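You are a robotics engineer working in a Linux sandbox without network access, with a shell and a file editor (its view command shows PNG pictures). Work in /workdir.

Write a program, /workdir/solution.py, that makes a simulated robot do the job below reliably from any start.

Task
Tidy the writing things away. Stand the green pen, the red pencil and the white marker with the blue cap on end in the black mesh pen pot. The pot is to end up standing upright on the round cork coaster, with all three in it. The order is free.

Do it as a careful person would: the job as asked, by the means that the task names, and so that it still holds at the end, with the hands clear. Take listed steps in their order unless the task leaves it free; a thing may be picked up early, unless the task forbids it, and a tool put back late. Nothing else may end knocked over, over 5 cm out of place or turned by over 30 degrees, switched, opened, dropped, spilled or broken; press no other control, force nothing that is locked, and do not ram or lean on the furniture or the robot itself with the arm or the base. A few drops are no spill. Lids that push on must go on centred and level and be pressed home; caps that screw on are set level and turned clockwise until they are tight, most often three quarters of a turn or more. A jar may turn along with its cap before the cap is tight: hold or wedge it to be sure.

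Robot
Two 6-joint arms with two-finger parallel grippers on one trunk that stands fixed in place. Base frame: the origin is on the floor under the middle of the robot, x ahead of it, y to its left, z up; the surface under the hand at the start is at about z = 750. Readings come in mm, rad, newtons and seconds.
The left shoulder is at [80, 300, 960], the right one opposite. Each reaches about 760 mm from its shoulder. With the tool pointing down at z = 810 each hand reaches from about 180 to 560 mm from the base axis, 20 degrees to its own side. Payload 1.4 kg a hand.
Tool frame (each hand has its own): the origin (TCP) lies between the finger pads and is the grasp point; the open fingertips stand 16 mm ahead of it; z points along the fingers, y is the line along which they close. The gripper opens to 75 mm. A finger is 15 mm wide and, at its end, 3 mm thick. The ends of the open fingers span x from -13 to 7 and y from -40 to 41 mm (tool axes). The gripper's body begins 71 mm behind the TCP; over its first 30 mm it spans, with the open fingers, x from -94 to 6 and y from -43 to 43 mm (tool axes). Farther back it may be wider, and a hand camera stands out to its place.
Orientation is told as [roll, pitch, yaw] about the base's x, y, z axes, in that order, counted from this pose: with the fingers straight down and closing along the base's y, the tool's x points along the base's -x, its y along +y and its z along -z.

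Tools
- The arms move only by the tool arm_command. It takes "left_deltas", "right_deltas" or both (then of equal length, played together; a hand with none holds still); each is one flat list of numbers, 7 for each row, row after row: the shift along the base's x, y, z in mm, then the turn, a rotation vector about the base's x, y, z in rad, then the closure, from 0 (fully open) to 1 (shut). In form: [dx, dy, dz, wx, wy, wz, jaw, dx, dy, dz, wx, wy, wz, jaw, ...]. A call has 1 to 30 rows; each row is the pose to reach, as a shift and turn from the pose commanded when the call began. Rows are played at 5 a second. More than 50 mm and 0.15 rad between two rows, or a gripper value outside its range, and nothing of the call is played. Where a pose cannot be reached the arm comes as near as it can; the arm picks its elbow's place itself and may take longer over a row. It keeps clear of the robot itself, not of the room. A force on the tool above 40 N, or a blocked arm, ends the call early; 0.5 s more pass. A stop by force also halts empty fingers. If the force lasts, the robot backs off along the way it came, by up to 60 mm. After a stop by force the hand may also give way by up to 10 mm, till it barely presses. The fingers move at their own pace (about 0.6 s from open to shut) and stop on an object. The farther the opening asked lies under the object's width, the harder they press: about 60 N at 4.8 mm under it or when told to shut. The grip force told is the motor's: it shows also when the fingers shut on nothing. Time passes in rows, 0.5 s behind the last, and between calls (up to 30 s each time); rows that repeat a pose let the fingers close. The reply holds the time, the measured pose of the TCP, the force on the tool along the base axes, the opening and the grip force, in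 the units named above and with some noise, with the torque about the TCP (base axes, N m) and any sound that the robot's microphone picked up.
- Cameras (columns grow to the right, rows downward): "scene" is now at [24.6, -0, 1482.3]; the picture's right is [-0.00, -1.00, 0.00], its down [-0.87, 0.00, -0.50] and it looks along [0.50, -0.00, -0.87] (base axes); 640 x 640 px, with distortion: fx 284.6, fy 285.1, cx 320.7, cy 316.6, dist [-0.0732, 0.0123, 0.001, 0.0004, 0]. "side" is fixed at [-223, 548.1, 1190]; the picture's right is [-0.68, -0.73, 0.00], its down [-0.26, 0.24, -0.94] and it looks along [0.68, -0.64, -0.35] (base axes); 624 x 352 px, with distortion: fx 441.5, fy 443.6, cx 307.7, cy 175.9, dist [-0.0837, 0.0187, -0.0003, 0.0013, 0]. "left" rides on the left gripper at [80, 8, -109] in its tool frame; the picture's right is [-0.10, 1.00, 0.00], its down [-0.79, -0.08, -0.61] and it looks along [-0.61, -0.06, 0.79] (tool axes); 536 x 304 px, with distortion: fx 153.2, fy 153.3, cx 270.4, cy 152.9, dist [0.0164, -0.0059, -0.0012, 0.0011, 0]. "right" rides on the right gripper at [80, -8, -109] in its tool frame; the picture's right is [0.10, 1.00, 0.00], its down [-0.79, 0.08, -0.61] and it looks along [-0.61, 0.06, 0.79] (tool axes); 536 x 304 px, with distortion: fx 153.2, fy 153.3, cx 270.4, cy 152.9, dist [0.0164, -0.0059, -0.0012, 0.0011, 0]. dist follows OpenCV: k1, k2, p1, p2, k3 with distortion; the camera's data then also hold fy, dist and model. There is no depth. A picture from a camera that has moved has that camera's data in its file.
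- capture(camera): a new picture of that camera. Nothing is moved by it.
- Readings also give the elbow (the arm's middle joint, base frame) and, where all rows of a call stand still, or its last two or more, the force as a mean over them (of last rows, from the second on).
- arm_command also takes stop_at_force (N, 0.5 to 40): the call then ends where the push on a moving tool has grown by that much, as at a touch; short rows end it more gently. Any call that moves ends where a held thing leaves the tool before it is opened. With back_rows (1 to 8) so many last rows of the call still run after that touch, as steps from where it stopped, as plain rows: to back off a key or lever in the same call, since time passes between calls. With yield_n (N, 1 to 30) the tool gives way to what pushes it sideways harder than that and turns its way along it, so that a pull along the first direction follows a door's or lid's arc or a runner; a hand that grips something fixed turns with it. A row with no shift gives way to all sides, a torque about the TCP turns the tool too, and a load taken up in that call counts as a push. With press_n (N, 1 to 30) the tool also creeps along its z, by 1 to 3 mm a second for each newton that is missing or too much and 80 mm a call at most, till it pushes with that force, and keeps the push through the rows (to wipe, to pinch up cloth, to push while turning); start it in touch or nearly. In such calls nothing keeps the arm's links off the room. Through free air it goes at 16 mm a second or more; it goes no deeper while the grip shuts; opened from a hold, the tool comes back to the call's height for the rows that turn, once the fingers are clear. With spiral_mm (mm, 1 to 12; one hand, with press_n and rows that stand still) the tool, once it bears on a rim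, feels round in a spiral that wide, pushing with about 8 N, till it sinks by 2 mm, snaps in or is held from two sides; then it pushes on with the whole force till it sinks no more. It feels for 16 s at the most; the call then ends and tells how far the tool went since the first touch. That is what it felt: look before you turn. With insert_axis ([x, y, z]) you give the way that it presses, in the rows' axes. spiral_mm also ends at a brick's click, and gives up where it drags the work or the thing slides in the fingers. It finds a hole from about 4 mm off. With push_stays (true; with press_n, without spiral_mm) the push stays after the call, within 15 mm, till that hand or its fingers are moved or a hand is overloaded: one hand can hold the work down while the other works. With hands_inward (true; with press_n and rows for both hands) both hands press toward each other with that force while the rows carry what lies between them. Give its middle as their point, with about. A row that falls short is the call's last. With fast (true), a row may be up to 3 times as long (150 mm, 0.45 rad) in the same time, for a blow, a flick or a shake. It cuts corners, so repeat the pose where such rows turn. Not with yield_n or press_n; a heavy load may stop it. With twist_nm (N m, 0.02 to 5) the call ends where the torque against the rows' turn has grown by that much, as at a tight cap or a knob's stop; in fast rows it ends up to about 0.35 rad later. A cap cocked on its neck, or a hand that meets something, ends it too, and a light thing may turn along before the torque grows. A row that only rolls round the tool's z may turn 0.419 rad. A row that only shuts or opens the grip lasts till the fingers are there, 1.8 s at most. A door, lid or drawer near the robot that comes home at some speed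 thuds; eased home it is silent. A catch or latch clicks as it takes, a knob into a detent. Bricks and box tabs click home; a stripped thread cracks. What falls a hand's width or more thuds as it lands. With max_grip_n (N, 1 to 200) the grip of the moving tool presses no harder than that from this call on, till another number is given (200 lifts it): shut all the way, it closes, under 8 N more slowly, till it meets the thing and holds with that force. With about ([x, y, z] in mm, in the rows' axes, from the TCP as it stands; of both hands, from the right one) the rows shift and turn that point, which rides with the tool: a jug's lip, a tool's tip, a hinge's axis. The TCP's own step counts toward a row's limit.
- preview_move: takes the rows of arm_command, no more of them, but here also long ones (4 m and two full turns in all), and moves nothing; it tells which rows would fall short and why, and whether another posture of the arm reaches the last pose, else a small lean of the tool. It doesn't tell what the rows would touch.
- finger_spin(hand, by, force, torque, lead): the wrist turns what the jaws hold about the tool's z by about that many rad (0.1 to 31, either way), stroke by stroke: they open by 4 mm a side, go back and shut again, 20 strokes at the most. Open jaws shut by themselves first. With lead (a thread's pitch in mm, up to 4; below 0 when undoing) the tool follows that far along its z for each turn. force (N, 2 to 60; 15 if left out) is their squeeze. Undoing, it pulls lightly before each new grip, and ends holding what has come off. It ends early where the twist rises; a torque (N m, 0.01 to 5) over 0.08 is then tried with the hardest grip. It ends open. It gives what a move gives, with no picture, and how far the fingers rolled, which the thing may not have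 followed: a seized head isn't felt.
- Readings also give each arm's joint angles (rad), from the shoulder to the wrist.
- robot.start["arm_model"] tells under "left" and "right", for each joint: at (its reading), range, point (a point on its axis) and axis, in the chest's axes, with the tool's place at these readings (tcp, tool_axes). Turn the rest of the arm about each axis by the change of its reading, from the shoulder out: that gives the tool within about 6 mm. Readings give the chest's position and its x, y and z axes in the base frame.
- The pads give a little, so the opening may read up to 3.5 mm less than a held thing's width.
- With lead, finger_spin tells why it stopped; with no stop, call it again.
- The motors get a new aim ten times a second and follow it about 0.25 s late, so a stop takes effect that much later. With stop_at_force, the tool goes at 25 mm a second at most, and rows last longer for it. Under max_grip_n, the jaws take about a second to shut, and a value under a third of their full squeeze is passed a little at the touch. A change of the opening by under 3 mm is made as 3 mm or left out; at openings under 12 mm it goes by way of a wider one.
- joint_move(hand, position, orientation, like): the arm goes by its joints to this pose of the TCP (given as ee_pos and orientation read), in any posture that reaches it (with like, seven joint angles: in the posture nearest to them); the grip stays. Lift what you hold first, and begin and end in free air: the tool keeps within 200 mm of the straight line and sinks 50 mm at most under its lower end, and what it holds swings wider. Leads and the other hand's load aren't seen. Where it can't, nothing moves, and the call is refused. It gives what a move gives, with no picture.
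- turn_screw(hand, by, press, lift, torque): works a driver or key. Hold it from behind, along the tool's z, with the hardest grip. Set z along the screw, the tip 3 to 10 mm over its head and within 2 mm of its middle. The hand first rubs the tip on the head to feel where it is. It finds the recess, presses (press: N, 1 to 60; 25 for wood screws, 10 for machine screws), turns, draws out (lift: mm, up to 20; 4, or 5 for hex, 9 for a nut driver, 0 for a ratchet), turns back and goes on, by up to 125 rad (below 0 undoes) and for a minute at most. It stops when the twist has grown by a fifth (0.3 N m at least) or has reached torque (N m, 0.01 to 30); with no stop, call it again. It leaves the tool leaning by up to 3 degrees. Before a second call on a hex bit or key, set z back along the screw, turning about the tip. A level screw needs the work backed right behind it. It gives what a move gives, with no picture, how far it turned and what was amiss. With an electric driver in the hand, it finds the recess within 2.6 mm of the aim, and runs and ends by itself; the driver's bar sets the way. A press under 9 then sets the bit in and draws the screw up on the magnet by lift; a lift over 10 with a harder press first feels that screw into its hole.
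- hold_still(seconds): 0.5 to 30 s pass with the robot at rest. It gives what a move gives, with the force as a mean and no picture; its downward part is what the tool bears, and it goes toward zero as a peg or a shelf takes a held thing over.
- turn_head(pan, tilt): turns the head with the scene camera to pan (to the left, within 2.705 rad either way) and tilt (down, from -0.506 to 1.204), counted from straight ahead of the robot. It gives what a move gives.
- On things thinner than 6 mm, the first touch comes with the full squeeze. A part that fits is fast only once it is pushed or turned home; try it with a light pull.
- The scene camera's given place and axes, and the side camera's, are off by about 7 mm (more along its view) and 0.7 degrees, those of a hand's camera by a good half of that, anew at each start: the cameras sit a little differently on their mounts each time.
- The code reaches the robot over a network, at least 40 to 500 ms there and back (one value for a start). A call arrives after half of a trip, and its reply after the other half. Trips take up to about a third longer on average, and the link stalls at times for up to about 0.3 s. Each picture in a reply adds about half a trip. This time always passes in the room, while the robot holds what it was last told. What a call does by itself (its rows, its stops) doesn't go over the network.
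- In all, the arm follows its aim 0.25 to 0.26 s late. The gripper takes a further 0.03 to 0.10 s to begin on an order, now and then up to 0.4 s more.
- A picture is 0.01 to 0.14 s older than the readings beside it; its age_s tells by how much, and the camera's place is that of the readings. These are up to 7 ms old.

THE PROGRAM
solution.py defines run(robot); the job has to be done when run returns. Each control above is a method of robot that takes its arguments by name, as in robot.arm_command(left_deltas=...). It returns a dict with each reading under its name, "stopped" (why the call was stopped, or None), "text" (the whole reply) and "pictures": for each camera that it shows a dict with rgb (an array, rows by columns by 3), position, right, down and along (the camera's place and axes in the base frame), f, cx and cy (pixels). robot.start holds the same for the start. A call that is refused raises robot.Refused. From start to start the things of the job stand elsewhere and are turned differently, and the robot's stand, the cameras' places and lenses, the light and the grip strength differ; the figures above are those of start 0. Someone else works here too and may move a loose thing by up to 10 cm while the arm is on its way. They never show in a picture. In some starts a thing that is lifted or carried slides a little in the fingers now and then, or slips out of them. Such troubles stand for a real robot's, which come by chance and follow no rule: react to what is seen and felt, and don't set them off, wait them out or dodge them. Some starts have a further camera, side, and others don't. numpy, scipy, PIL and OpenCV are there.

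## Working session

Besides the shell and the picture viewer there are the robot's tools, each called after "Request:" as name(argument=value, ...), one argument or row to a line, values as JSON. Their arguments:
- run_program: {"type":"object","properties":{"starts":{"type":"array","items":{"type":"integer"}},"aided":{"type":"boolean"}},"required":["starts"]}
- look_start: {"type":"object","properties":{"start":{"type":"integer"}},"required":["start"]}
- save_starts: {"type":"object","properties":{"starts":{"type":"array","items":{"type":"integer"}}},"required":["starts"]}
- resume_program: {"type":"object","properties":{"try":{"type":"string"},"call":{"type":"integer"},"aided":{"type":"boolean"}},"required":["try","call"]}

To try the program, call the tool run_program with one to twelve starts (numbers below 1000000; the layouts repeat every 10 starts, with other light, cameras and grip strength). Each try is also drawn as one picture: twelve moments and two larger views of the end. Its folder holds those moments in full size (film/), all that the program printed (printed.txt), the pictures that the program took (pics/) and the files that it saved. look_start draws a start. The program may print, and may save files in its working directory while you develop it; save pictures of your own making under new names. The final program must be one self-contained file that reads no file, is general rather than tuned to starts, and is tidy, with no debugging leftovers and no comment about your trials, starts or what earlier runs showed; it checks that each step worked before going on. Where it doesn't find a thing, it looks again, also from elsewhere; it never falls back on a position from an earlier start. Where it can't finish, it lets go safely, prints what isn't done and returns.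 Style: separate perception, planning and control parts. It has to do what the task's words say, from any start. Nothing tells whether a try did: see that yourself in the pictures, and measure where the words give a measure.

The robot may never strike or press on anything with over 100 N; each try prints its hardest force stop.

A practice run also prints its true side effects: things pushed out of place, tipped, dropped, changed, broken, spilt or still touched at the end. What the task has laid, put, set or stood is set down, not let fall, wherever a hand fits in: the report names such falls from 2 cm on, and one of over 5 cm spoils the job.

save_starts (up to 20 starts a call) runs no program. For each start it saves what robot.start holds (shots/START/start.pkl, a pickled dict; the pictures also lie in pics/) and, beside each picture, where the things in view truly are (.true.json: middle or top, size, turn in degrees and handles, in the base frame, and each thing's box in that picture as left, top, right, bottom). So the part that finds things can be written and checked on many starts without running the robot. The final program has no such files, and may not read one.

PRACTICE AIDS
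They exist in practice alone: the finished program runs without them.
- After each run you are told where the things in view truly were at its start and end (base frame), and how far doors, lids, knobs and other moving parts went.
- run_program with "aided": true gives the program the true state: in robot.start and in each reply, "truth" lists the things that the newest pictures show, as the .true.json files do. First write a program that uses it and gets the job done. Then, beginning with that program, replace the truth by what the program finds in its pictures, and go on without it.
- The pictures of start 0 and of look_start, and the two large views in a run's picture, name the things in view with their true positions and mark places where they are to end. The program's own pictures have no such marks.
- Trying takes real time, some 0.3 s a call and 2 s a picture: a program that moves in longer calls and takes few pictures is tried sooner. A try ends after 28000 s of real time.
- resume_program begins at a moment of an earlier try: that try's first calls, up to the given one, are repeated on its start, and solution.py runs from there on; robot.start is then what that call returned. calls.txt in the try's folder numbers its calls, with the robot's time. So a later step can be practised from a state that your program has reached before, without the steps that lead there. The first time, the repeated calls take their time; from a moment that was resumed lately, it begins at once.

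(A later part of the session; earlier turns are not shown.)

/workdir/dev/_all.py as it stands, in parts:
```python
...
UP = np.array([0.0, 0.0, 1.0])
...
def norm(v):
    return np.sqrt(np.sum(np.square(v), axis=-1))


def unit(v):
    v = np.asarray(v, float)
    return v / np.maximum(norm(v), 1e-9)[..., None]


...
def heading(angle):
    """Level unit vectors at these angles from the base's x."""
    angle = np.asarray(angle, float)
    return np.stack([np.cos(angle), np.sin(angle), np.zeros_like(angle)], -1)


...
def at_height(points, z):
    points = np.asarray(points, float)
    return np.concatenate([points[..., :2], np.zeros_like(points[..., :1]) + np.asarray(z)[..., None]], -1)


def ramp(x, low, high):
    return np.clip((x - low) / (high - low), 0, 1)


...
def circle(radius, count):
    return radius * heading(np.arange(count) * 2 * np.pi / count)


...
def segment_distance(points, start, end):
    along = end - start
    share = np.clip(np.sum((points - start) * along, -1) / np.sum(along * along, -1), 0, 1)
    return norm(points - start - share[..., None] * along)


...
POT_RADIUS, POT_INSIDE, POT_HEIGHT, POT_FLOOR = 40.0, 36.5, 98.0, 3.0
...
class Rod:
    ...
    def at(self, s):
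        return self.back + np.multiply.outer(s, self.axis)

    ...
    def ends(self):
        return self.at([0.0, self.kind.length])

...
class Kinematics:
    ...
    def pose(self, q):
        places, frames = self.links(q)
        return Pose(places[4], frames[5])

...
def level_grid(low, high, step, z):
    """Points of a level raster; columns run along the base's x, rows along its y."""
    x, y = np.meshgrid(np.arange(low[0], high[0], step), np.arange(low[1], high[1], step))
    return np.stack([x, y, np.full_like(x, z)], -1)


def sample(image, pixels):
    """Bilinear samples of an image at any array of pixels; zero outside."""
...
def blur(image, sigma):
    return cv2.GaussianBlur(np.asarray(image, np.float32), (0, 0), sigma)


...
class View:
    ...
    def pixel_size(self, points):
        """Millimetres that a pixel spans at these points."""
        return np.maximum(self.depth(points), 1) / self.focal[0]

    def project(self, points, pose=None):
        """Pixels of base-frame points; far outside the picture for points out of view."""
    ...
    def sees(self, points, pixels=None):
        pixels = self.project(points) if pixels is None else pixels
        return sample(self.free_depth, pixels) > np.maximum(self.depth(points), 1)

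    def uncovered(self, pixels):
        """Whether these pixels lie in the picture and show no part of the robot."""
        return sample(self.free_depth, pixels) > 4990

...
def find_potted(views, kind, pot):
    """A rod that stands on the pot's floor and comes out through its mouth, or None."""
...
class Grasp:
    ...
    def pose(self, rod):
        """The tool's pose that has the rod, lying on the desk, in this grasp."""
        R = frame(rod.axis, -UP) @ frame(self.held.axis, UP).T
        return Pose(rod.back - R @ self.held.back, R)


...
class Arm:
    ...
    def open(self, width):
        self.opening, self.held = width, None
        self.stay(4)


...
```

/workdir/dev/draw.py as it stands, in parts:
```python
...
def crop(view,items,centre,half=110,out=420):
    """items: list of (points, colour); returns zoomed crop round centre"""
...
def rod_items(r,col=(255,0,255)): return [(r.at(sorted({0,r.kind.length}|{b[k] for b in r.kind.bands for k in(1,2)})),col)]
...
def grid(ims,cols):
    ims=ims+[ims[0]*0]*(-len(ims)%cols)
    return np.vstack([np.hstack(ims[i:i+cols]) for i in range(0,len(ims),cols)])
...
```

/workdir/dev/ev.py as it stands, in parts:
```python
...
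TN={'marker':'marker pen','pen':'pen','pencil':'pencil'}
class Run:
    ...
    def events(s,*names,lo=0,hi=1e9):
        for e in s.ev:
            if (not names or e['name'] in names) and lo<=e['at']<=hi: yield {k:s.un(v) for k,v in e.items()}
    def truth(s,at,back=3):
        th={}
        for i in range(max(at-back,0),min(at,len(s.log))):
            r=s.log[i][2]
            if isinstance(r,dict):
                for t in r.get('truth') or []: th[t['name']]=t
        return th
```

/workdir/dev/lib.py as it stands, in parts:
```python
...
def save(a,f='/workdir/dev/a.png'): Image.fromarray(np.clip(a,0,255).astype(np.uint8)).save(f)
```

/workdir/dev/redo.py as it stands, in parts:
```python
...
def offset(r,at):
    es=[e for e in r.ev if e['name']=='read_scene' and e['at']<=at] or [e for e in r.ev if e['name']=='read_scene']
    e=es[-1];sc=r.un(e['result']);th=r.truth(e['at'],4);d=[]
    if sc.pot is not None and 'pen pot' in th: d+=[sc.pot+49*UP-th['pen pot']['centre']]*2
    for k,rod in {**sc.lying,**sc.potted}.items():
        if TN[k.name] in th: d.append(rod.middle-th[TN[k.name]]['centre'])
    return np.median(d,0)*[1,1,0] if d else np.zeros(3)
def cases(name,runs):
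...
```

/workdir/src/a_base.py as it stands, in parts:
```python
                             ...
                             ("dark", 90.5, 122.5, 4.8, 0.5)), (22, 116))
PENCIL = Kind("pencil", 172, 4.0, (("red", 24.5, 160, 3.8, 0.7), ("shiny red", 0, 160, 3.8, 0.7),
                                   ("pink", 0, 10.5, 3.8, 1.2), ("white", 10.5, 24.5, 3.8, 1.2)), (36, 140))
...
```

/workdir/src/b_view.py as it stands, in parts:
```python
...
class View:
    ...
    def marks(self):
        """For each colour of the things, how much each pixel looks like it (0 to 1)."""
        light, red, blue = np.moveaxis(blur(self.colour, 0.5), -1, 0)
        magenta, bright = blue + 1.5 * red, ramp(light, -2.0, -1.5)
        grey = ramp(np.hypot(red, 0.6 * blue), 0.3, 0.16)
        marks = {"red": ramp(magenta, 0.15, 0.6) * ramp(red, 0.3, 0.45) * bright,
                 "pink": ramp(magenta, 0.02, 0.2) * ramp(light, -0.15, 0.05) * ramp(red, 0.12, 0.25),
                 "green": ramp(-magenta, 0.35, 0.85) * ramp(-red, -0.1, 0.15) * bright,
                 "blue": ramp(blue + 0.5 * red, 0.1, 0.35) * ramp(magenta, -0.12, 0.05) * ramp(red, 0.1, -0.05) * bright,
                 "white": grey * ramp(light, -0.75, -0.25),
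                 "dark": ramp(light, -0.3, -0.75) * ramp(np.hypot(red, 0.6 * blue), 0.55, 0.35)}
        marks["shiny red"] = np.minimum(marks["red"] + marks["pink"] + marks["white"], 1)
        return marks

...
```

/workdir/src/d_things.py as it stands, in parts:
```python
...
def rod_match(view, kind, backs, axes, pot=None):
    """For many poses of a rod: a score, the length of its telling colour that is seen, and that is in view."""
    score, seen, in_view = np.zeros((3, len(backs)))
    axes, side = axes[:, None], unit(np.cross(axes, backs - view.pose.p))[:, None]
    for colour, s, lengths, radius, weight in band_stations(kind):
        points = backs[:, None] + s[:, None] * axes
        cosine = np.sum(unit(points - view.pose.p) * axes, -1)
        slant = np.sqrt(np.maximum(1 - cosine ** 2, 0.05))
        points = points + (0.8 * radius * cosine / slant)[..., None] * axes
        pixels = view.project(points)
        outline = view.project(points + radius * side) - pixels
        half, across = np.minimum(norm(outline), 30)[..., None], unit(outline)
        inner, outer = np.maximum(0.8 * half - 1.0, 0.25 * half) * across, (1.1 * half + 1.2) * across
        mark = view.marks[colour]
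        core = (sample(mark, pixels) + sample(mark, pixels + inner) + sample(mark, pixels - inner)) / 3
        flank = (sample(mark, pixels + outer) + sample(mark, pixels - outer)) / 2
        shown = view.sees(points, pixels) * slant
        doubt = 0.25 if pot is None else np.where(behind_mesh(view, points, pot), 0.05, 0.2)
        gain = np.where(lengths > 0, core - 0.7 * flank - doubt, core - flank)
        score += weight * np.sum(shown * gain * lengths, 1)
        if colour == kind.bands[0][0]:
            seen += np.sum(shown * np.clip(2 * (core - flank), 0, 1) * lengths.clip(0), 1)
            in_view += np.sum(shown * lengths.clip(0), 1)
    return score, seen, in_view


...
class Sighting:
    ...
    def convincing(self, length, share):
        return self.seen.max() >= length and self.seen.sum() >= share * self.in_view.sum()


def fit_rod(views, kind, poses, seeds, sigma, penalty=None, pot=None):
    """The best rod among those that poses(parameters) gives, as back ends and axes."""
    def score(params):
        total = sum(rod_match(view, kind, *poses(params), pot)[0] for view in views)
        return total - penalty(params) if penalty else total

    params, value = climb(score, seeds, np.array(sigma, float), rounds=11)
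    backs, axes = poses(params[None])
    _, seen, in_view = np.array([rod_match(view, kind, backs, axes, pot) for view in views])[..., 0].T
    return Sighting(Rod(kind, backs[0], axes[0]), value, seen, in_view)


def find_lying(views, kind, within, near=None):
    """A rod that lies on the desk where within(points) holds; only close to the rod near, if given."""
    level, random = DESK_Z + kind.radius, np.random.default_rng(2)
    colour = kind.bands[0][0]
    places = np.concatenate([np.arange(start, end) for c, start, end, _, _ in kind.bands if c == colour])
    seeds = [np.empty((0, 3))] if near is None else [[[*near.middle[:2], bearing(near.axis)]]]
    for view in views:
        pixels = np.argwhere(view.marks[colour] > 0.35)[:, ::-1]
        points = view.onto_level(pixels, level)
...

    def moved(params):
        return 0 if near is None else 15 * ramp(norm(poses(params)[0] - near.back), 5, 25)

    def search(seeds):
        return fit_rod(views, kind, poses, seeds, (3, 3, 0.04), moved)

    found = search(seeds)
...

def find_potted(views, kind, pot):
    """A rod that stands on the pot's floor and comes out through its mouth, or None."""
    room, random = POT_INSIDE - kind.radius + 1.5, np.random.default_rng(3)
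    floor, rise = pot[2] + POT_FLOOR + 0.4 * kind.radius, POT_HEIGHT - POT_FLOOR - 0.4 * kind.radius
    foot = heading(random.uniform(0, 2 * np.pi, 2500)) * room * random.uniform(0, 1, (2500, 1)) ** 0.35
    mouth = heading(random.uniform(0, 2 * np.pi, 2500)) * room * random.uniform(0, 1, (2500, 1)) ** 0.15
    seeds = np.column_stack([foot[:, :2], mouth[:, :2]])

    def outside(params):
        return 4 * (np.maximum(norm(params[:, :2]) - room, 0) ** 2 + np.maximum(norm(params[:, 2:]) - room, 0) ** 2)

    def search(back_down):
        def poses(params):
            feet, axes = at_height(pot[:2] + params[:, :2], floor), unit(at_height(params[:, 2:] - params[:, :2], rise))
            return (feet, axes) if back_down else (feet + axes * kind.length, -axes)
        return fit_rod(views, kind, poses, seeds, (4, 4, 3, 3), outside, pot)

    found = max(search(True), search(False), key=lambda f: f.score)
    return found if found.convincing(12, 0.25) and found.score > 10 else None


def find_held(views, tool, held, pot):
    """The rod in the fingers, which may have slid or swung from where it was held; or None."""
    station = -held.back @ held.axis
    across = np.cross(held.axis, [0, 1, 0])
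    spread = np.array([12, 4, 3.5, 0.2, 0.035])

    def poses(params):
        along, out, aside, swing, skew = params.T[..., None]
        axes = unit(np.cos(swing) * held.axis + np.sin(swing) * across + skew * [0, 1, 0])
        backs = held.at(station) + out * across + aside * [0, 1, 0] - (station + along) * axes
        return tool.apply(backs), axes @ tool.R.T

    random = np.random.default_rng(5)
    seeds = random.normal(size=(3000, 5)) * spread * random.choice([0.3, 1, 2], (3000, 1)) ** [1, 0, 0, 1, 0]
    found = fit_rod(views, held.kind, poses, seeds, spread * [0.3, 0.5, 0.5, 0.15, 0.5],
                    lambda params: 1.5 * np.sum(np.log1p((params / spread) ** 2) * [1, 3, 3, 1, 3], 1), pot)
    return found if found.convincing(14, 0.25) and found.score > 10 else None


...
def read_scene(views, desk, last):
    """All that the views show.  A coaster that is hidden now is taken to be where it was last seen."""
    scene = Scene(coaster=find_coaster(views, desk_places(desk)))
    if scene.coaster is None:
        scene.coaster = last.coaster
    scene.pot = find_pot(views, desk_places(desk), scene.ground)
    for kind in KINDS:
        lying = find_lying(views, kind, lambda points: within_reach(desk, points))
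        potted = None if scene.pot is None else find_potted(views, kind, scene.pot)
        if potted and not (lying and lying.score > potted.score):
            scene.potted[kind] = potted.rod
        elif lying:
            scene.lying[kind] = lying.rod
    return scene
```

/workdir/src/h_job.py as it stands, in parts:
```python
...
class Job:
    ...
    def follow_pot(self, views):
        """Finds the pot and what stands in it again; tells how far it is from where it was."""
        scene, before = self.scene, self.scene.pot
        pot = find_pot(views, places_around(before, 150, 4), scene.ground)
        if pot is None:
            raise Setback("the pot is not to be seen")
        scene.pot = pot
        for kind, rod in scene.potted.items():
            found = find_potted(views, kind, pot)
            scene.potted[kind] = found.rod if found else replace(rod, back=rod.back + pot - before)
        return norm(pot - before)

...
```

View /workdir/dev/a.png

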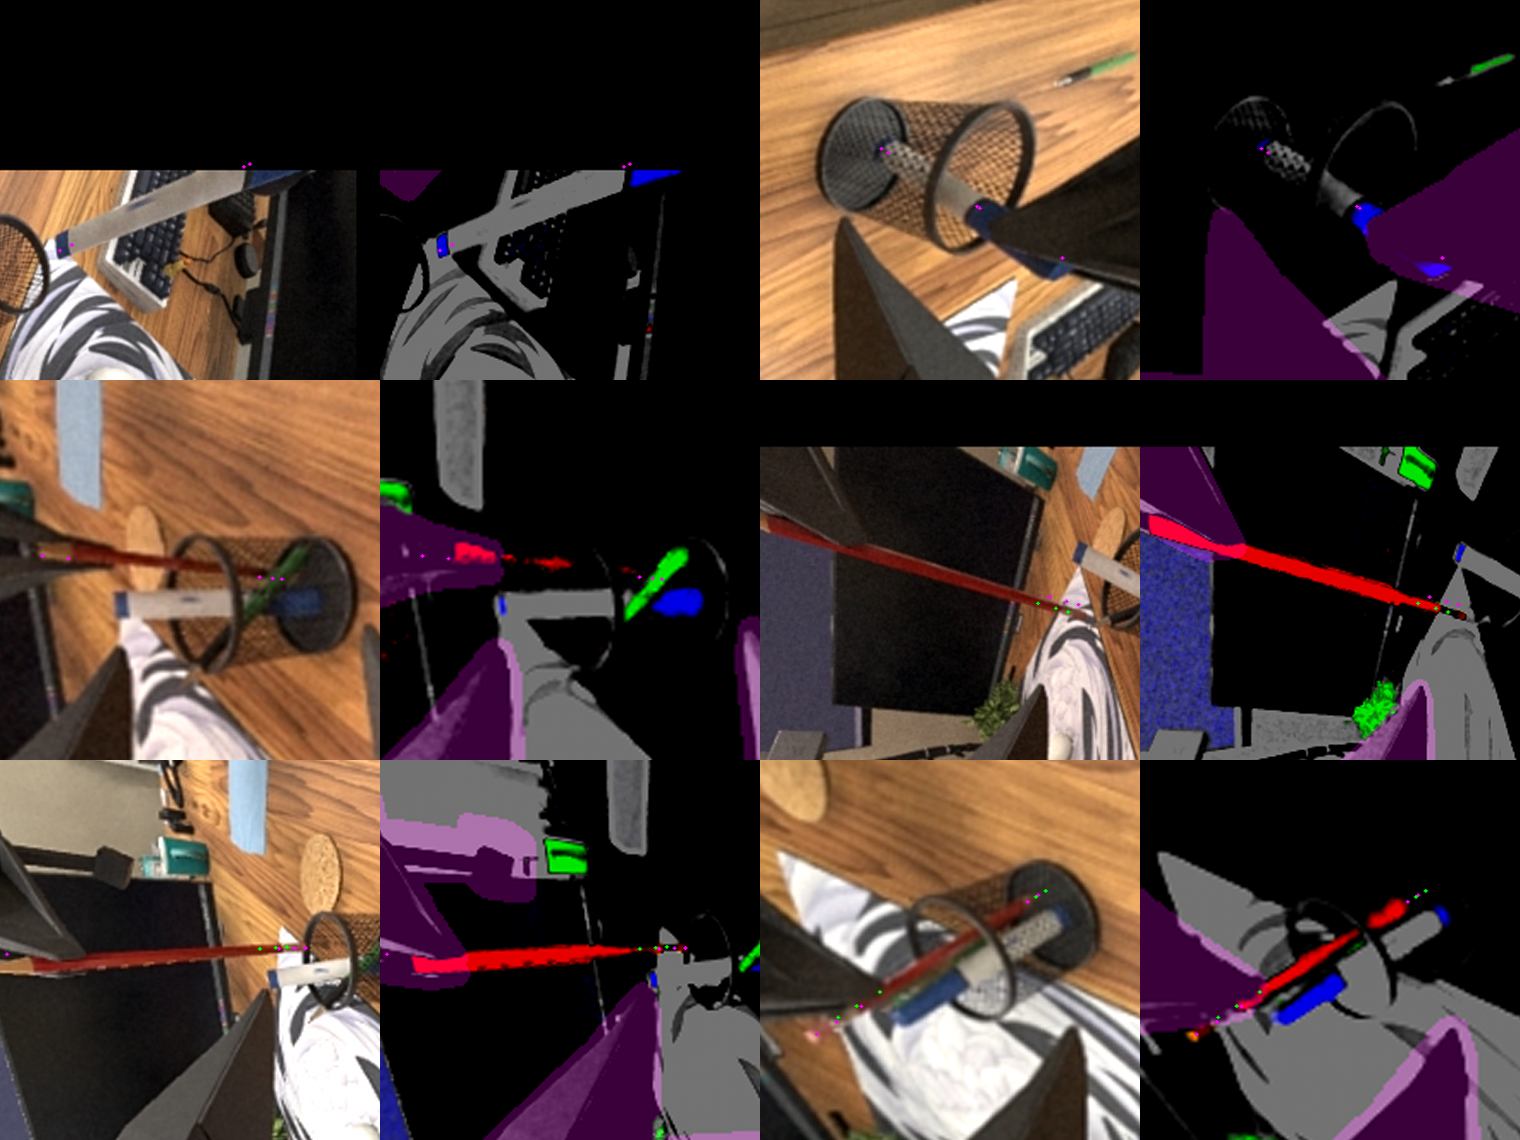

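```bash
cd /workdir/dev; cat > cs.py <<'E'
from redo import *
import matplotlib; matplotlib.use('Agg')
E
python3 cs.py 2>&1 | tail -1; cat > cs.py <<'E'
from redo import *
P=[];W=[]
for n in sys.argv[1:]:
    r=Run(n)
    for e in r.events('find_held','find_potted','find_lying'):
        res=e['result']
        if res is None or res.rod.kind.name!='pencil': continue
        for v in e['args'][0]:
            pts=res.rod.at(np.arange(35,150,4.));ok=v.sees(pts)
            px=v.project(pts);t=unit(px[-1]-px[0])[::-1]*[1,-1];c=blur(v.colour,.5)
            cand=np.array([sample(c,px+k*t) for k in np.arange(-2,2.1,.5)]);best=np.argmax(cand[...,1]*2+cand[...,2],0)
            P.append(cand[best,np.arange(len(pts))][ok])
            g=res.rod.middle*[1,1,0]+[0,0,750]+level_grid((-130,-130),(130,130),9,0).reshape(-1,3);gp=v.project(g)
            far=cdist(gp,v.project(res.rod.at(np.arange(0,172,2.)))).min(1)>7
            W.append(sample(c,gp)[far&v.uncovered(gp)])
P=np.concatenate(P);W=np.concatenate(W)
def hist(X,a,b,ra,rb):
    H=np.histogram2d(X[:,a],X[:,b],(150,150),(ra,rb))[0];return np.log1p(H)/np.log1p(H.max())*255
ims=[]
for a,b,ra,rb in((2,1,(-1.5,0.5),(0,1.5)),(0,1,(-2.5,0.5),(0,1.5))):
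    im=cv2.resize(np.dstack([hist(P,a,b,ra,rb),hist(W,a,b,ra,rb),hist(W,a,b,ra,rb)]),(750,750),interpolation=0)
    for x in np.arange(0,1.5,.25): im[:,int(x*500)]=90
    for y in np.arange(ra[0],ra[1],.5): im[int((y-ra[0])/(ra[1]-ra[0])*750)]=90
    ims.append(im)
save(np.hstack(ims))
E
python3 cs.py 5 6_0 6_1 6_2 6_3
```

```text
ModuleNotFoundError: No module named 'matplotlib'
```

View /workdir/dev/a.png

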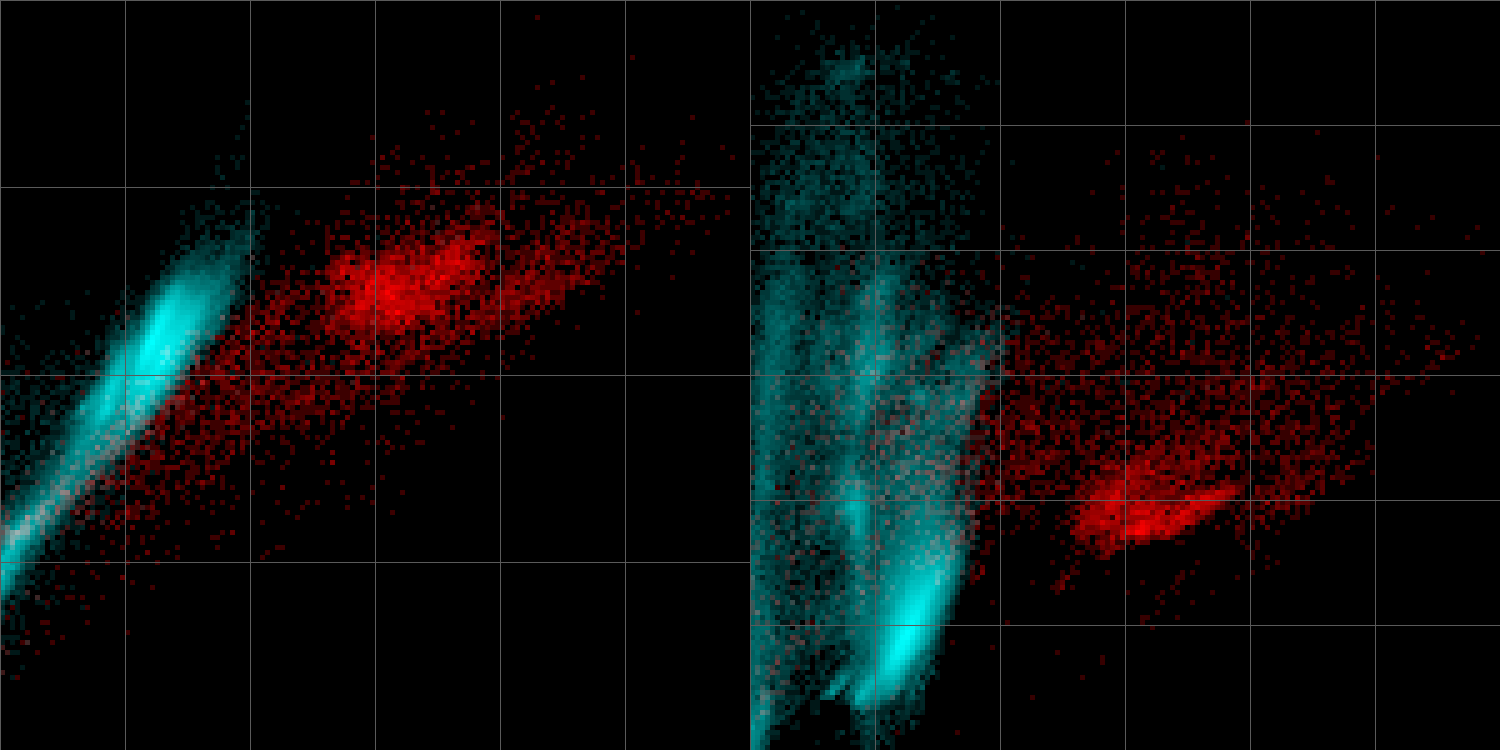

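```bash
cd /workdir; cat > dev/ed.py <<'E'
def sub(f,a,b):
    f='/workdir/src/'+f if '/' not in f else f
    s=open(f).read(); assert s.count(a)==1,(f,a,s.count(a)); open(f,'w').write(s.replace(a,b))
def between(f,a,b,new):
    f='/workdir/src/'+f
    s=open(f).read(); assert s.count(a)==1,(f,a,s.count(a)); i=s.index(a); j=s.index(b,i+1) if b else len(s)
    open(f,'w').write(s[:i]+new+s[j:])
E
cd dev; python3 - <<'E'
from ed import *
sub('b_view.py','"red": ramp(magenta, 0.15, 0.6) * ramp(red, 0.3, 0.45) * bright','"red": ramp(red + 0.5 * blue, 0.13, 0.4) * ramp(red, 0.28, 0.42) * bright')
sub('d_things.py','spread = np.array([12, 4, 3.5, 0.2, 0.035])','spread = np.array([5, 4, 3.5, 0.15, 0.035])')
sub('d_things.py','random.choice([0.3, 1, 2], (3000, 1)) ** [1, 0, 0, 1, 0]','random.choice([0.4, 1.5, 4], (3000, 1)) ** [1, 0, 0, 1, 0]')
sub('d_things.py','''spread * [0.3, 0.5, 0.5, 0.15, 0.5],
                    lambda params: 1.5 * np.sum(np.log1p((params / spread) ** 2) * [1, 3, 3, 1, 3], 1), pot)
    return found if found.convincing(14, 0.25) and found.score > 10 else None''','''spread * [0.7, 0.5, 0.5, 0.2, 0.5],
                    lambda params: np.log1p((params / spread) ** 2) @ [4, 4.5, 4.5, 2, 4.5], pot)
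    return found if found.convincing(4, 0.25) and found.score > 15 else None''')
E
R="5 6_0 6_1 6_2 6_3"; python3 -c "import lib"; (python3 redo.py find_held $R; python3 redo.py find_potted $R) > o1.txt 2>&1 & (sleep 2; python3 redo.py find_lying $R > o2.txt); wait; cat o1.txt o2.txt
```

```text
5 184 pencil ls should [2 -7 -1] (49, array([70.62,  1.15]), array([91.29, 41.87]))
5 213 pencil ls should [3 1 12] (68, array([88.16,  8.  ]), array([100.83,   9.38]))
5 218 pencil ls should [5 -4 5] (39, array([52.14,  0.  ]), array([73.68,  2.8 ]))
6_1 91 marker rs should [-0 4 -6] (36, array([6.85, 0.  ]), array([7.76, 0.  ]))
6_1 179 pen ls should [0 -1 -6] (52, array([40.3 , 30.06]), array([50.43, 43.37]))
6_1 204 pencil ls should [5 -2 -6] (112, array([114.77,  57.24]), array([114.77,  57.82]))
41 cases; missed 0 false 0 err med/90/max [ 3.46  7.3  12.44]
5 132 marker rs should [11 20 2] (15, array([22.29,  0.  ]), array([38.45,  0.  ]))
5 136 marker rs should [10 21 2] (22, array([24.11,  0.  ]), array([39.05,  0.  ]))
6_0 109 pen ls should False None
6_2 56 marker rs should [2 6 -1] (30, array([37.72,  2.27]), array([45.15,  6.32]))
6_2 94 pencil lrs should [-6 -10 1] (52, array([ 0.  , 64.66,  8.25]), array([ 72.64, 123.94,  47.89]))
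6_2 146 pencil lrs should False None
6_2 149 pencil lrsl should False None
6_2 153 pencil lrslr should False None
6_2 157 pencil lrslrl should False None
6_2 200 pencil lrs should False None
6_2 203 pencil lrsl should False None
6_2 211 pencil lrslrl should False None
6_2 254 pencil lrs should False None
6_2 257 pencil lrsl should False None
6_2 261 pencil lrslr should False None
6_2 265 pencil lrslrl should False None
6_3 72 marker rs should [-4 -3 -4] (58, array([44.69,  0.  ]), array([51.39,  0.  ]))
6_3 76 marker rs should [-3 -6 -4] (54, array([44.77,  0.  ]), array([51.49,  6.2 ]))
245 cases; missed 12 false 0 err med/90/max [ 1.85  3.9  23.71]
6_1 156 marker lrs FALSE [31 7 -61] (34, array([20.07, 14.26, 36.75]), array([39.04, 51.37, 47.29]))
6_2 38 marker lrs FALSE [34 3 -60] (31, array([ 5.31,  0.1 , 40.95]), array([23.53,  7.71, 44.96]))
6_2 65 marker lrs FALSE [34 3 -60] (29, array([ 5.29,  0.17, 40.49]), array([24.06, 12.06, 44.8 ]))
6_2 94 marker lrs FALSE [33 3 -60] (30, array([ 5.33,  0.  , 40.09]), array([24.94,  7.71, 45.04]))
218 cases; missed 0 false 4 err med/90/max [2.56 4.51 5.6 ]
```

```bash
cd /workdir/dev; cat > pv.py <<'E'
from redo import *
import copy,_all
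ims=[];keep=[]
_f=_all.fit_rod
def fr(*a,**k):
    r=_f(*a,**k);keep.append(r);return r
_all.fit_rod=fr
for arg in sys.argv[1:]:
    n,at,kn=arg.split(':');r=Run(n);at=int(at)
    for e in r.events('find_potted',lo=at,hi=at):
        views,kind,pot=e['args']
        if kind.name!=kn: continue
        keep.clear();res=find_potted(*e['args']);b=max(keep,key=lambda f:f.score);t=r.truth(at,4).get(TN[kn]);c=np.array(t['centre'])+offset(r,at)
        print(arg,b.rod.middle-c,b.score,b.seen,b.in_view)
        it=rod_items(b.rod)+[(c,(255,255,0))]
        for v in views[-4:]:
            m=v.marks;w=copy.copy(v);w.rgb=200*np.dstack([m['red']+m['white']*.5+m['pink'],m['green']+m['white']*.5+m['pink']*.5,m['blue']+m['white']*.5])+50*(v.free_depth<4990)[...,None]*np.float32([1,0,1])
            ims+=[np.vstack([crop(v,it,pot+75*UP,110,300),crop(w,it,pot+75*UP,110,300)])]
save(grid(ims,5))
E
python3 pv.py 6_2:149:pencil 6_2:261:pencil 5:132:marker
```

```text
6_2:149:pencil [ -4.49 -19.78   6.76] 122.68921499494593 [ 0.    0.    0.   25.25] [135.05 116.39 112.53 132.96]
6_2:261:pencil [-11.17 -26.64   3.37] 101.90722578221043 [ 0.    0.    0.   10.75  0.  ] [135.16 106.44 109.12 132.28  99.09]
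5:132:marker [11.43 20.19  1.76] 14.607956827376931 [22.29  0.  ] [38.45  0.  ]
```

View /workdir/dev/a.png

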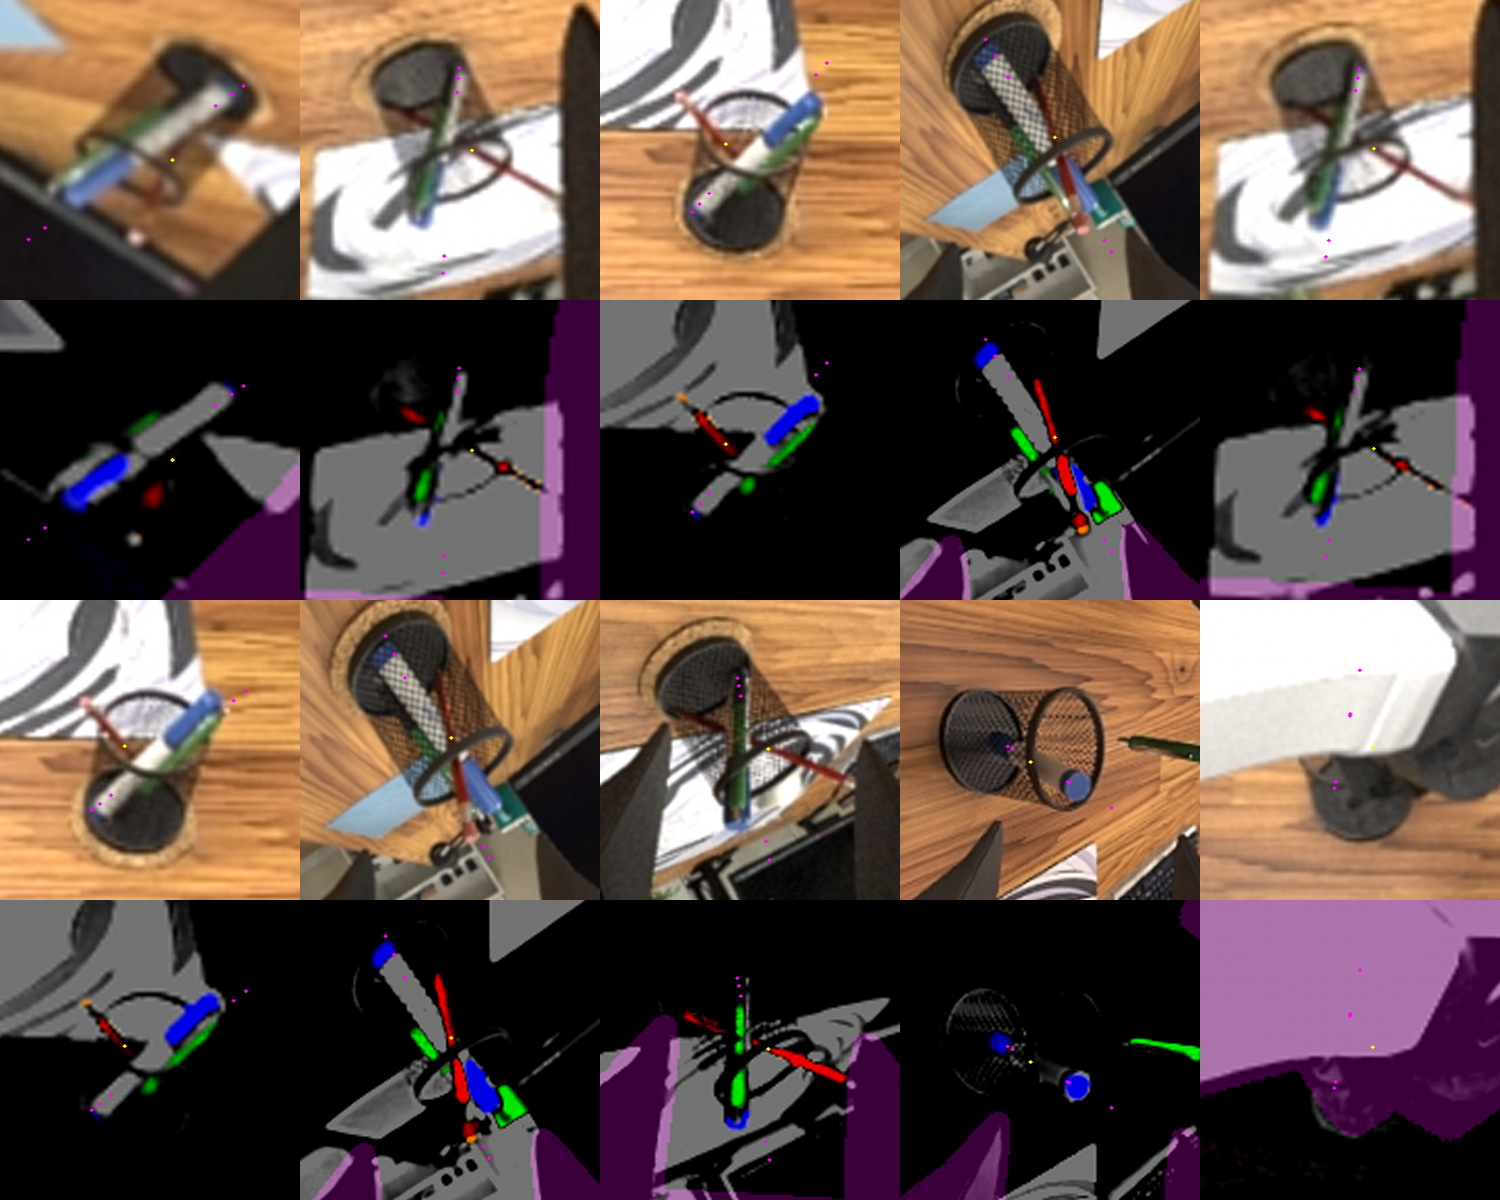

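```bash
cd /workdir/dev; python3 - <<'E'
from ed import *
sub('d_things.py','''    """The best rod among those that poses(parameters) gives, as back ends and axes."""
    def score(params):
        total = sum(rod_match(view, kind, *poses(params), pot)[0] for view in views)
        return total - penalty(params) if penalty else total
''','''    """The best rod among those that poses(parameters) gives; plain colours count as far as the telling one backs them."""
    def score(params):
        total, seen, _ = np.sum([rod_match(view, kind, *poses(params), pot) for view in views], 0)
        return np.minimum(total, 0.2 * total + 1.6 * seen + 10) - penalty(params)
''')
sub('d_things.py','seeds, sigma, penalty=None, pot=None):\n    """The best rod','seeds, sigma, penalty, pot=None):\n    """The best rod')
between('d_things.py','def find_potted','def find_held','''def find_potted(views, kind, pot, near=None):
    """A rod that stands on the pot's floor and comes out through its mouth, or None; in doubt, as the rod near does."""
    room, random = POT_INSIDE - kind.radius + 1.5, np.random.default_rng(3)
    floor, rise = pot[2] + POT_FLOOR + 0.4 * kind.radius, POT_HEIGHT - POT_FLOOR - 0.4 * kind.radius
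    foot = heading(random.uniform(0, 2 * np.pi, 2500)) * room * random.uniform(0, 1, (2500, 1)) ** 0.35
    mouth = heading(random.uniform(0, 2 * np.pi, 2500)) * room * random.uniform(0, 1, (2500, 1)) ** 0.15
    seeds = np.column_stack([foot[:, :2], mouth[:, :2]])

    def search(back_down):
        def poses(params):
            feet = at_height(pot[:2] + params[:, :2], floor)
            axes = unit(at_height(params[:, 2:] - params[:, :2], rise))
            return (feet, axes) if back_down else (feet + axes * kind.length, -axes)

        def penalty(params):
            outside = np.maximum(norm(params.reshape(-1, 2, 2)) - room, 0)
            return 4 * np.sum(outside ** 2, 1) + moved_penalty(*poses(params), near)

        return fit_rod(views, kind, poses, seeds, (4, 4, 3, 3), penalty, pot)

    found = max(search(True), search(False), key=lambda f: f.score)
    return found if found.convincing(12, 0.2) and found.score > 10 else None


''')
sub('d_things.py','''    def moved(params):
        return 0 if near is None else 15 * ramp(norm(poses(params)[0] - near.back), 5, 25)

    def search(seeds):
        return fit_rod(views, kind, poses, seeds, (3, 3, 0.04), moved)
''','''    def search(seeds):
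        return fit_rod(views, kind, poses, seeds, (3, 3, 0.04), lambda params: moved_penalty(*poses(params), near))
''')
sub('d_things.py','''def find_lying(''','''def moved_penalty(backs, axes, near):
    """What it counts against these poses that they are not that of the rod near."""
    if near is None:
        return 0.0
    fronts = backs + near.kind.length * axes
    return 15 * ramp(np.maximum(norm(backs - near.ends[0]), norm(fronts - near.ends[1])), 6, 30)


def find_lying(''')
sub('d_things.py','''        potted = None if scene.pot is None else find_potted(views, kind, scene.pot)
        if potted and not (lying and lying.score > potted.score):
            scene.potted[kind] = potted.rod
        elif lying:
''','''        potted = None if scene.pot is None else find_potted(views, kind, scene.pot)
        if lying and scene.pot is not None and segment_distance(scene.pot, *lying.rod.ends) < POT_RADIUS - 8:
            lying = None
        if potted and not (lying and lying.score > potted.score):
            scene.potted[kind] = potted.rod
        elif lying:
''')
sub('h_job.py','''            found = find_potted(views, kind, pot)
            scene.potted[kind] = found.rod if found else replace(rod, back=rod.back + pot - before)
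''','''            rod = replace(rod, back=rod.back + pot - before)
            found = find_potted(views, kind, pot, rod)
            scene.potted[kind] = found.rod if found else rod
''')
E
R="5 6_0 6_1 6_2 6_3"; python3 -c "import lib"; (python3 redo.py find_potted $R) > o1.txt 2>&1 & (sleep 2; python3 redo.py find_held $R > o2.txt;  python3 redo.py find_lying $R >> o2.txt); wait; cat o1.txt o2.txt
```

```text
5 132 marker rs should [11 20 2] (15, array([22.29,  0.  ]), array([38.45,  0.  ]))
5 136 marker rs should [10 21 2] (22, array([24.11,  0.  ]), array([39.05,  0.  ]))
6_0 109 pen ls should False None
6_2 56 marker rs should [2 6 -1] (30, array([37.72,  2.27]), array([45.15,  6.32]))
6_2 94 pencil lrs should [-6 -10 1] (52, array([ 0.  , 64.66,  8.25]), array([ 72.64, 123.94,  47.89]))
6_2 146 pencil lrs should False None
6_2 149 pencil lrsl should [-1 -26 12] (85, array([ 0.  , 12.65,  0.  , 86.21]), array([119.35, 107.53,  67.07, 123.82]))
6_2 157 pencil lrslrl should [-10 -12 4] (108, array([ 0.  , 16.87,  0.  , 21.68, 87.46, 11.5 ]), array([ 92.38, 106.97,  41.94, 104.66, 124.33, 125.59]))
6_2 200 pencil lrs should False None
6_2 203 pencil lrsl should False None
6_2 211 pencil lrslrl should [-9 -12 3] (107, array([ 0.  , 16.74,  0.  , 24.06, 88.  , 13.24]), array([ 90.83, 105.94,  40.15, 103.36, 123.36, 125.44]))
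6_2 254 pencil lrs should False None
6_2 257 pencil lrsl should [-5 -39 7] (96, array([ 0.  ,  7.52,  0.  , 87.27]), array([129.1 ,  89.49,  74.93, 133.49]))
6_2 261 pencil lrslr should False None
6_2 265 pencil lrslrl should False None
6_3 72 marker rs should [-4 -3 -4] (58, array([44.69,  0.  ]), array([51.39,  0.  ]))
6_3 76 marker rs should [-3 -6 -4] (54, array([44.77,  0.  ]), array([51.49,  6.2 ]))
245 cases; missed 7 false 0 err med/90/max [ 1.87  4.13 40.23]
5 184 pencil ls should [2 -7 -1] (49, array([70.62,  1.15]), array([91.29, 41.87]))
5 213 pencil ls should [3 1 12] (68, array([88.16,  8.  ]), array([100.83,   9.38]))
5 218 pencil ls should [5 -4 5] (39, array([52.14,  0.  ]), array([73.68,  2.8 ]))
6_1 91 marker rs should [-1 4 -6] (29, array([7.35, 0.  ]), array([7.74, 0.  ]))
6_1 179 pen ls should [0 -1 -6] (52, array([40.3 , 30.06]), array([50.43, 43.37]))
6_1 204 pencil ls should [5 -2 -6] (112, array([114.77,  57.24]), array([114.77,  57.82]))
41 cases; missed 0 false 0 err med/90/max [ 3.46  7.45 12.44]
6_1 156 marker lrs FALSE [31 7 -61] (34, array([20.07, 14.26, 36.75]), array([39.04, 51.37, 47.29]))
6_2 38 marker lrs FALSE [34 3 -60] (31, array([ 5.31,  0.1 , 40.95]), array([23.53,  7.71, 44.96]))
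6_2 65 marker lrs FALSE [34 3 -60] (29, array([ 5.29,  0.17, 40.49]), array([24.06, 12.06, 44.8 ]))
6_2 94 marker lrs FALSE [33 3 -60] (30, array([ 5.33,  0.  , 40.09]), array([24.94,  7.71, 45.04]))
218 cases; missed 0 false 4 err med/90/max [2.58 4.51 5.6 ]
```

```bash
cd /workdir/dev; python3 - <<'E'
from ed import *
sub('b_view.py','''        marks["shiny red"] = np.minimum(marks["red"] + marks["pink"] + marks["white"], 1)
''','''        marks["reddish"] = np.minimum(marks["red"] + marks["pink"], 1)
        marks["reddish or glare"] = np.minimum(marks["reddish"] + marks["white"], 1)
''')
sub('a_base.py','("shiny red", 0','("reddish", 0')
sub('d_things.py','''        mark = view.marks[colour]
''','''        mark = view.marks["reddish or glare" if colour == "reddish" and pot is None else colour]
''')
E
R="5 6_0 6_1 6_2 6_3"; python3 -c "import lib"; (python3 redo.py find_potted 6_0 6_2) > o1.txt 2>&1 & (sleep 2; python3 redo.py find_held $R > o2.txt; python3 t17.py >> o2.txt ); wait; cat o1.txt o2.txt
```

```text
6_0 109 pen ls should False None
6_2 56 marker rs should [2 6 -1] (30, array([37.72,  2.27]), array([45.15,  6.32]))
6_2 254 pencil lrs should False None
117 cases; missed 2 false 0 err med/90/max [1.85 3.2  6.34]
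5 218 pencil ls should [4 -2 8] (36, array([51.,  0.]), array([74.73,  1.4 ]))
6_1 91 marker rs should [-1 4 -6] (29, array([7.35, 0.  ]), array([7.74, 0.  ]))
6_1 179 pen ls should [0 -1 -6] (52, array([40.3 , 30.06]), array([50.43, 43.37]))
6_1 204 pencil ls should [5 -1 -6] (143, array([114.36,  58.96]), array([114.36,  59.58]))
41 cases; missed 0 false 0 err med/90/max [3.46 5.76 9.15]
0 [0.9 0.4 1.6 1.1 0.5] 1.005 1.11
1 [0.5 1.  0.7 1.  0.8] 1.002 0.96
2 [0.6 1.  0.8 0.8 1. ] 1.004 1.01
3 [1.4 1.1 0.5 1.2 0.1] 1.002 0.90
4 [1.2 1.5 1.3 1.2 0.7] 1.001 1.04
5 [0.9 0.4 0.8 1.5 0.4] 0.994 0.98
6 [0.3 0.9 0.4 0.7 1.4] 1.002 1.05
7 [2.4 0.1 2.2 2.1 1.7] 1.002 0.73
8 [1.2 1.6 0.8 0.6 0.3] 1.005 0.90
9 [1.  0.3 1.4 1.2 0.3] 1.011 1.08
10 [1.2 1.1 1.4 0.9 1.3] 1.006 0.99
11 [0.8 1.  1.  1.4 0.7] 0.997 1.01
12 [0.5 0.9 1.1 1.2 0.8] 1.012 1.18
13 [1.5 0.9 0.5 1.2 0.1] 1.004 0.91
14 [1.  2.2 0.7 0.7 1.7] 1.007 0.91
15 [0.8 0.1 0.9 1.7 0.8] 0.993 0.99
16 [1.7 1.1 0.7 1.1 1.8] 0.993 0.95
17 [0.4 1.  1.7 2.1 1.1] 1.000 0.80
18 [1.8 1.5 1.2 0.8 0.6] 0.995 0.80
19 [0.8 0.1 1.4 1.  0.1] 1.015 1.06
[-0.58 -0.11 -0.11] [0.59 0.68 0.79]
```

```bash
cd /workdir/dev; cat > cp.py <<'E'
from redo import *
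def behind_pot(view,points,pot):
    sight=view.pose.p-points;t=np.clip((pot[2]+np.linspace(0,POT_HEIGHT,5)[:,None]-points[...,2])/sight[...,2],0,1)
    return (norm((points+t[...,None]*sight-pot)[...,:2])<POT_RADIUS+2).any(0)
R=np.arange(40,64,2.);ring=circle(1.,72)
out={}
for n,r,e,kind,c in cases('find_coaster',sys.argv[1:]):
    th=r.truth(e['at'],6)
    if 'pen pot' not in th: continue
    pot=np.array(th['pen pot']['centre'])+offset(r,e['at'])-49*UP;c=c+3*UP
    on=norm((pot-c)[:2])<20
    for v in e['args'][0]:
        for tag,cc in ((('on' if pot[2]<760 else 'over') if on else 'free',c),)+((('neg',at_height(pot,756)),) if norm((pot-c)[:2])>110 and pot[2]<755 else ()):
            P=cc+50*ring;ok=v.uncovered(v.project(P))&~behind_pot(v,P,pot)
            if ok.sum()<12: continue
            prof=sample(v.colour,v.project(cc+R[:,None,None]*ring))[:,ok].mean(1)
            ps=v.pixel_size(cc)
            out.setdefault((tag,'fine' if ps<1.9 else 'head' if v.camera=='scene' else 'coarse'),[]).append(prof-prof[-3])
print(R)
for k in sorted(out):
    a=np.array(out[k]);print(k,len(a))
    for j in range(3): print('   ',np.rint(100*a[...,j].mean(0)).astype(int),'sd@46',round(100*a[:,3,j].std()))
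E
python3 cp.py 5 6_0 6_1 6_2 6_3
```

```text
[40. 42. 44. 46. 48. 50. 52. 54. 56. 58. 60. 62.]
('free', 'coarse') 78
    [24 24 23 21 16 10  4  1  0  0  0  0] sd@46 6
    [-8 -8 -7 -7 -5 -3 -2 -1  0  0  0  0] sd@46 2
    [ 9  9  8  8  6  3  0 -1  0  0  0  0] sd@46 4
('free', 'fine') 8
    [24 23 22 18 14  4 -5 -4 -1  0  1  2] sd@46 7
    [-8 -8 -7 -6 -4 -2  0  0  0  0  0  0] sd@46 1
    [ 4  3  2  1  0 -2 -3 -1  0  0  0  0] sd@46 6
('free', 'head') 41
    [32 32 30 25 18  9  1 -2 -2  0  1  2] sd@46 3
    [-12 -12 -11 -10  -7  -4  -2   0   0   0   0   0] sd@46 2
    [12 13 13 11  7  4  0 -2 -1  0  0  1] sd@46 4
('neg', 'coarse') 70
    [-84 -73 -58 -40 -24 -13  -6  -3  -1   0   1   1] sd@46 13
    [-6  0  3  2  1  0 -1  0  0  0  0  0] sd@46 4
    [16  5 -2 -2  0  2  2  1  1  0  0 -1] sd@46 7
('neg', 'fine') 3
    [-94 -81 -61 -37 -18 -12  -7  -3  -1   0   1   2] sd@46 6
    [-10  -2   1   0   0   0   0   0   0   0   0   0] sd@46 1
    [24  8  1  1  3  1  1  1  1  0 -1 -1] sd@46 2
('neg', 'head') 35
    [-67 -51 -27 -12  -8  -6  -4  -2  -1   0   1   1] sd@46 2
    [-8 -3 -3 -2 -1  0  0  0  0  0  0  0] sd@46 1
    [18  9  8  7  4  2  1  0  0  0  0  0] sd@46 1
('on', 'coarse') 53
    [-36 -22 -11  -3   0  -3  -7  -6  -3   0   2   4] sd@46 9
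    [-8 -8 -7 -7 -6 -4 -1  0  0  0  0  0] sd@46 2
    [13 12 11 11  9  5  0 -1  0  0  0  0] sd@46 5
('on', 'fine') 15
    [-53 -33 -19  -7   5   5  -7 -13  -6   0   3   6] sd@46 12
    [-15 -13 -11  -9  -8  -6  -2   1   0   0   0   0] sd@46 1
    [23 19 14  9  8  5 -1 -4 -1  0  0  1] sd@46 2
('on', 'head') 19
    [-41 -26 -14  -5  -1  -4  -7  -6  -2   0   1   1] sd@46 11
    [-13 -11 -10  -9  -7  -5  -2  -1   0   0   0   1] sd@46 1
    [22 19 16 14 11  6  2  0  0  0 -1 -3] sd@46 1
('over', 'coarse') 8
    [-25 -18 -11  -6  -2   1   1  -2  -2   0   3   6] sd@46 14
    [-9 -8 -8 -7 -6 -6 -4 -2 -1  0  0  0] sd@46 3
    [12 10  9  8  8  7  5  2  1  0  0  1] sd@46 6
('over', 'fine') 26
    [-30 -20 -10  -6  -6  -7  -8  -6  -3   0   3   6] sd@46 12
    [-6 -5 -5 -3 -2  0  1  1  1  0 -1 -2] sd@46 5
    [ 3  1  0 -1 -3 -4 -5 -4 -2  0  2  4] sd@46 10
('over', 'head') 17
    [-24 -16 -10  -7  -5  -5  -6  -5  -3   0   1   2] sd@46 9
    [-12 -10  -9  -8  -6  -4  -2  -1   0   0   0   1] sd@46 1
    [21 17 14 11  8  6  2  1  0  0 -1 -2] sd@46 2
```

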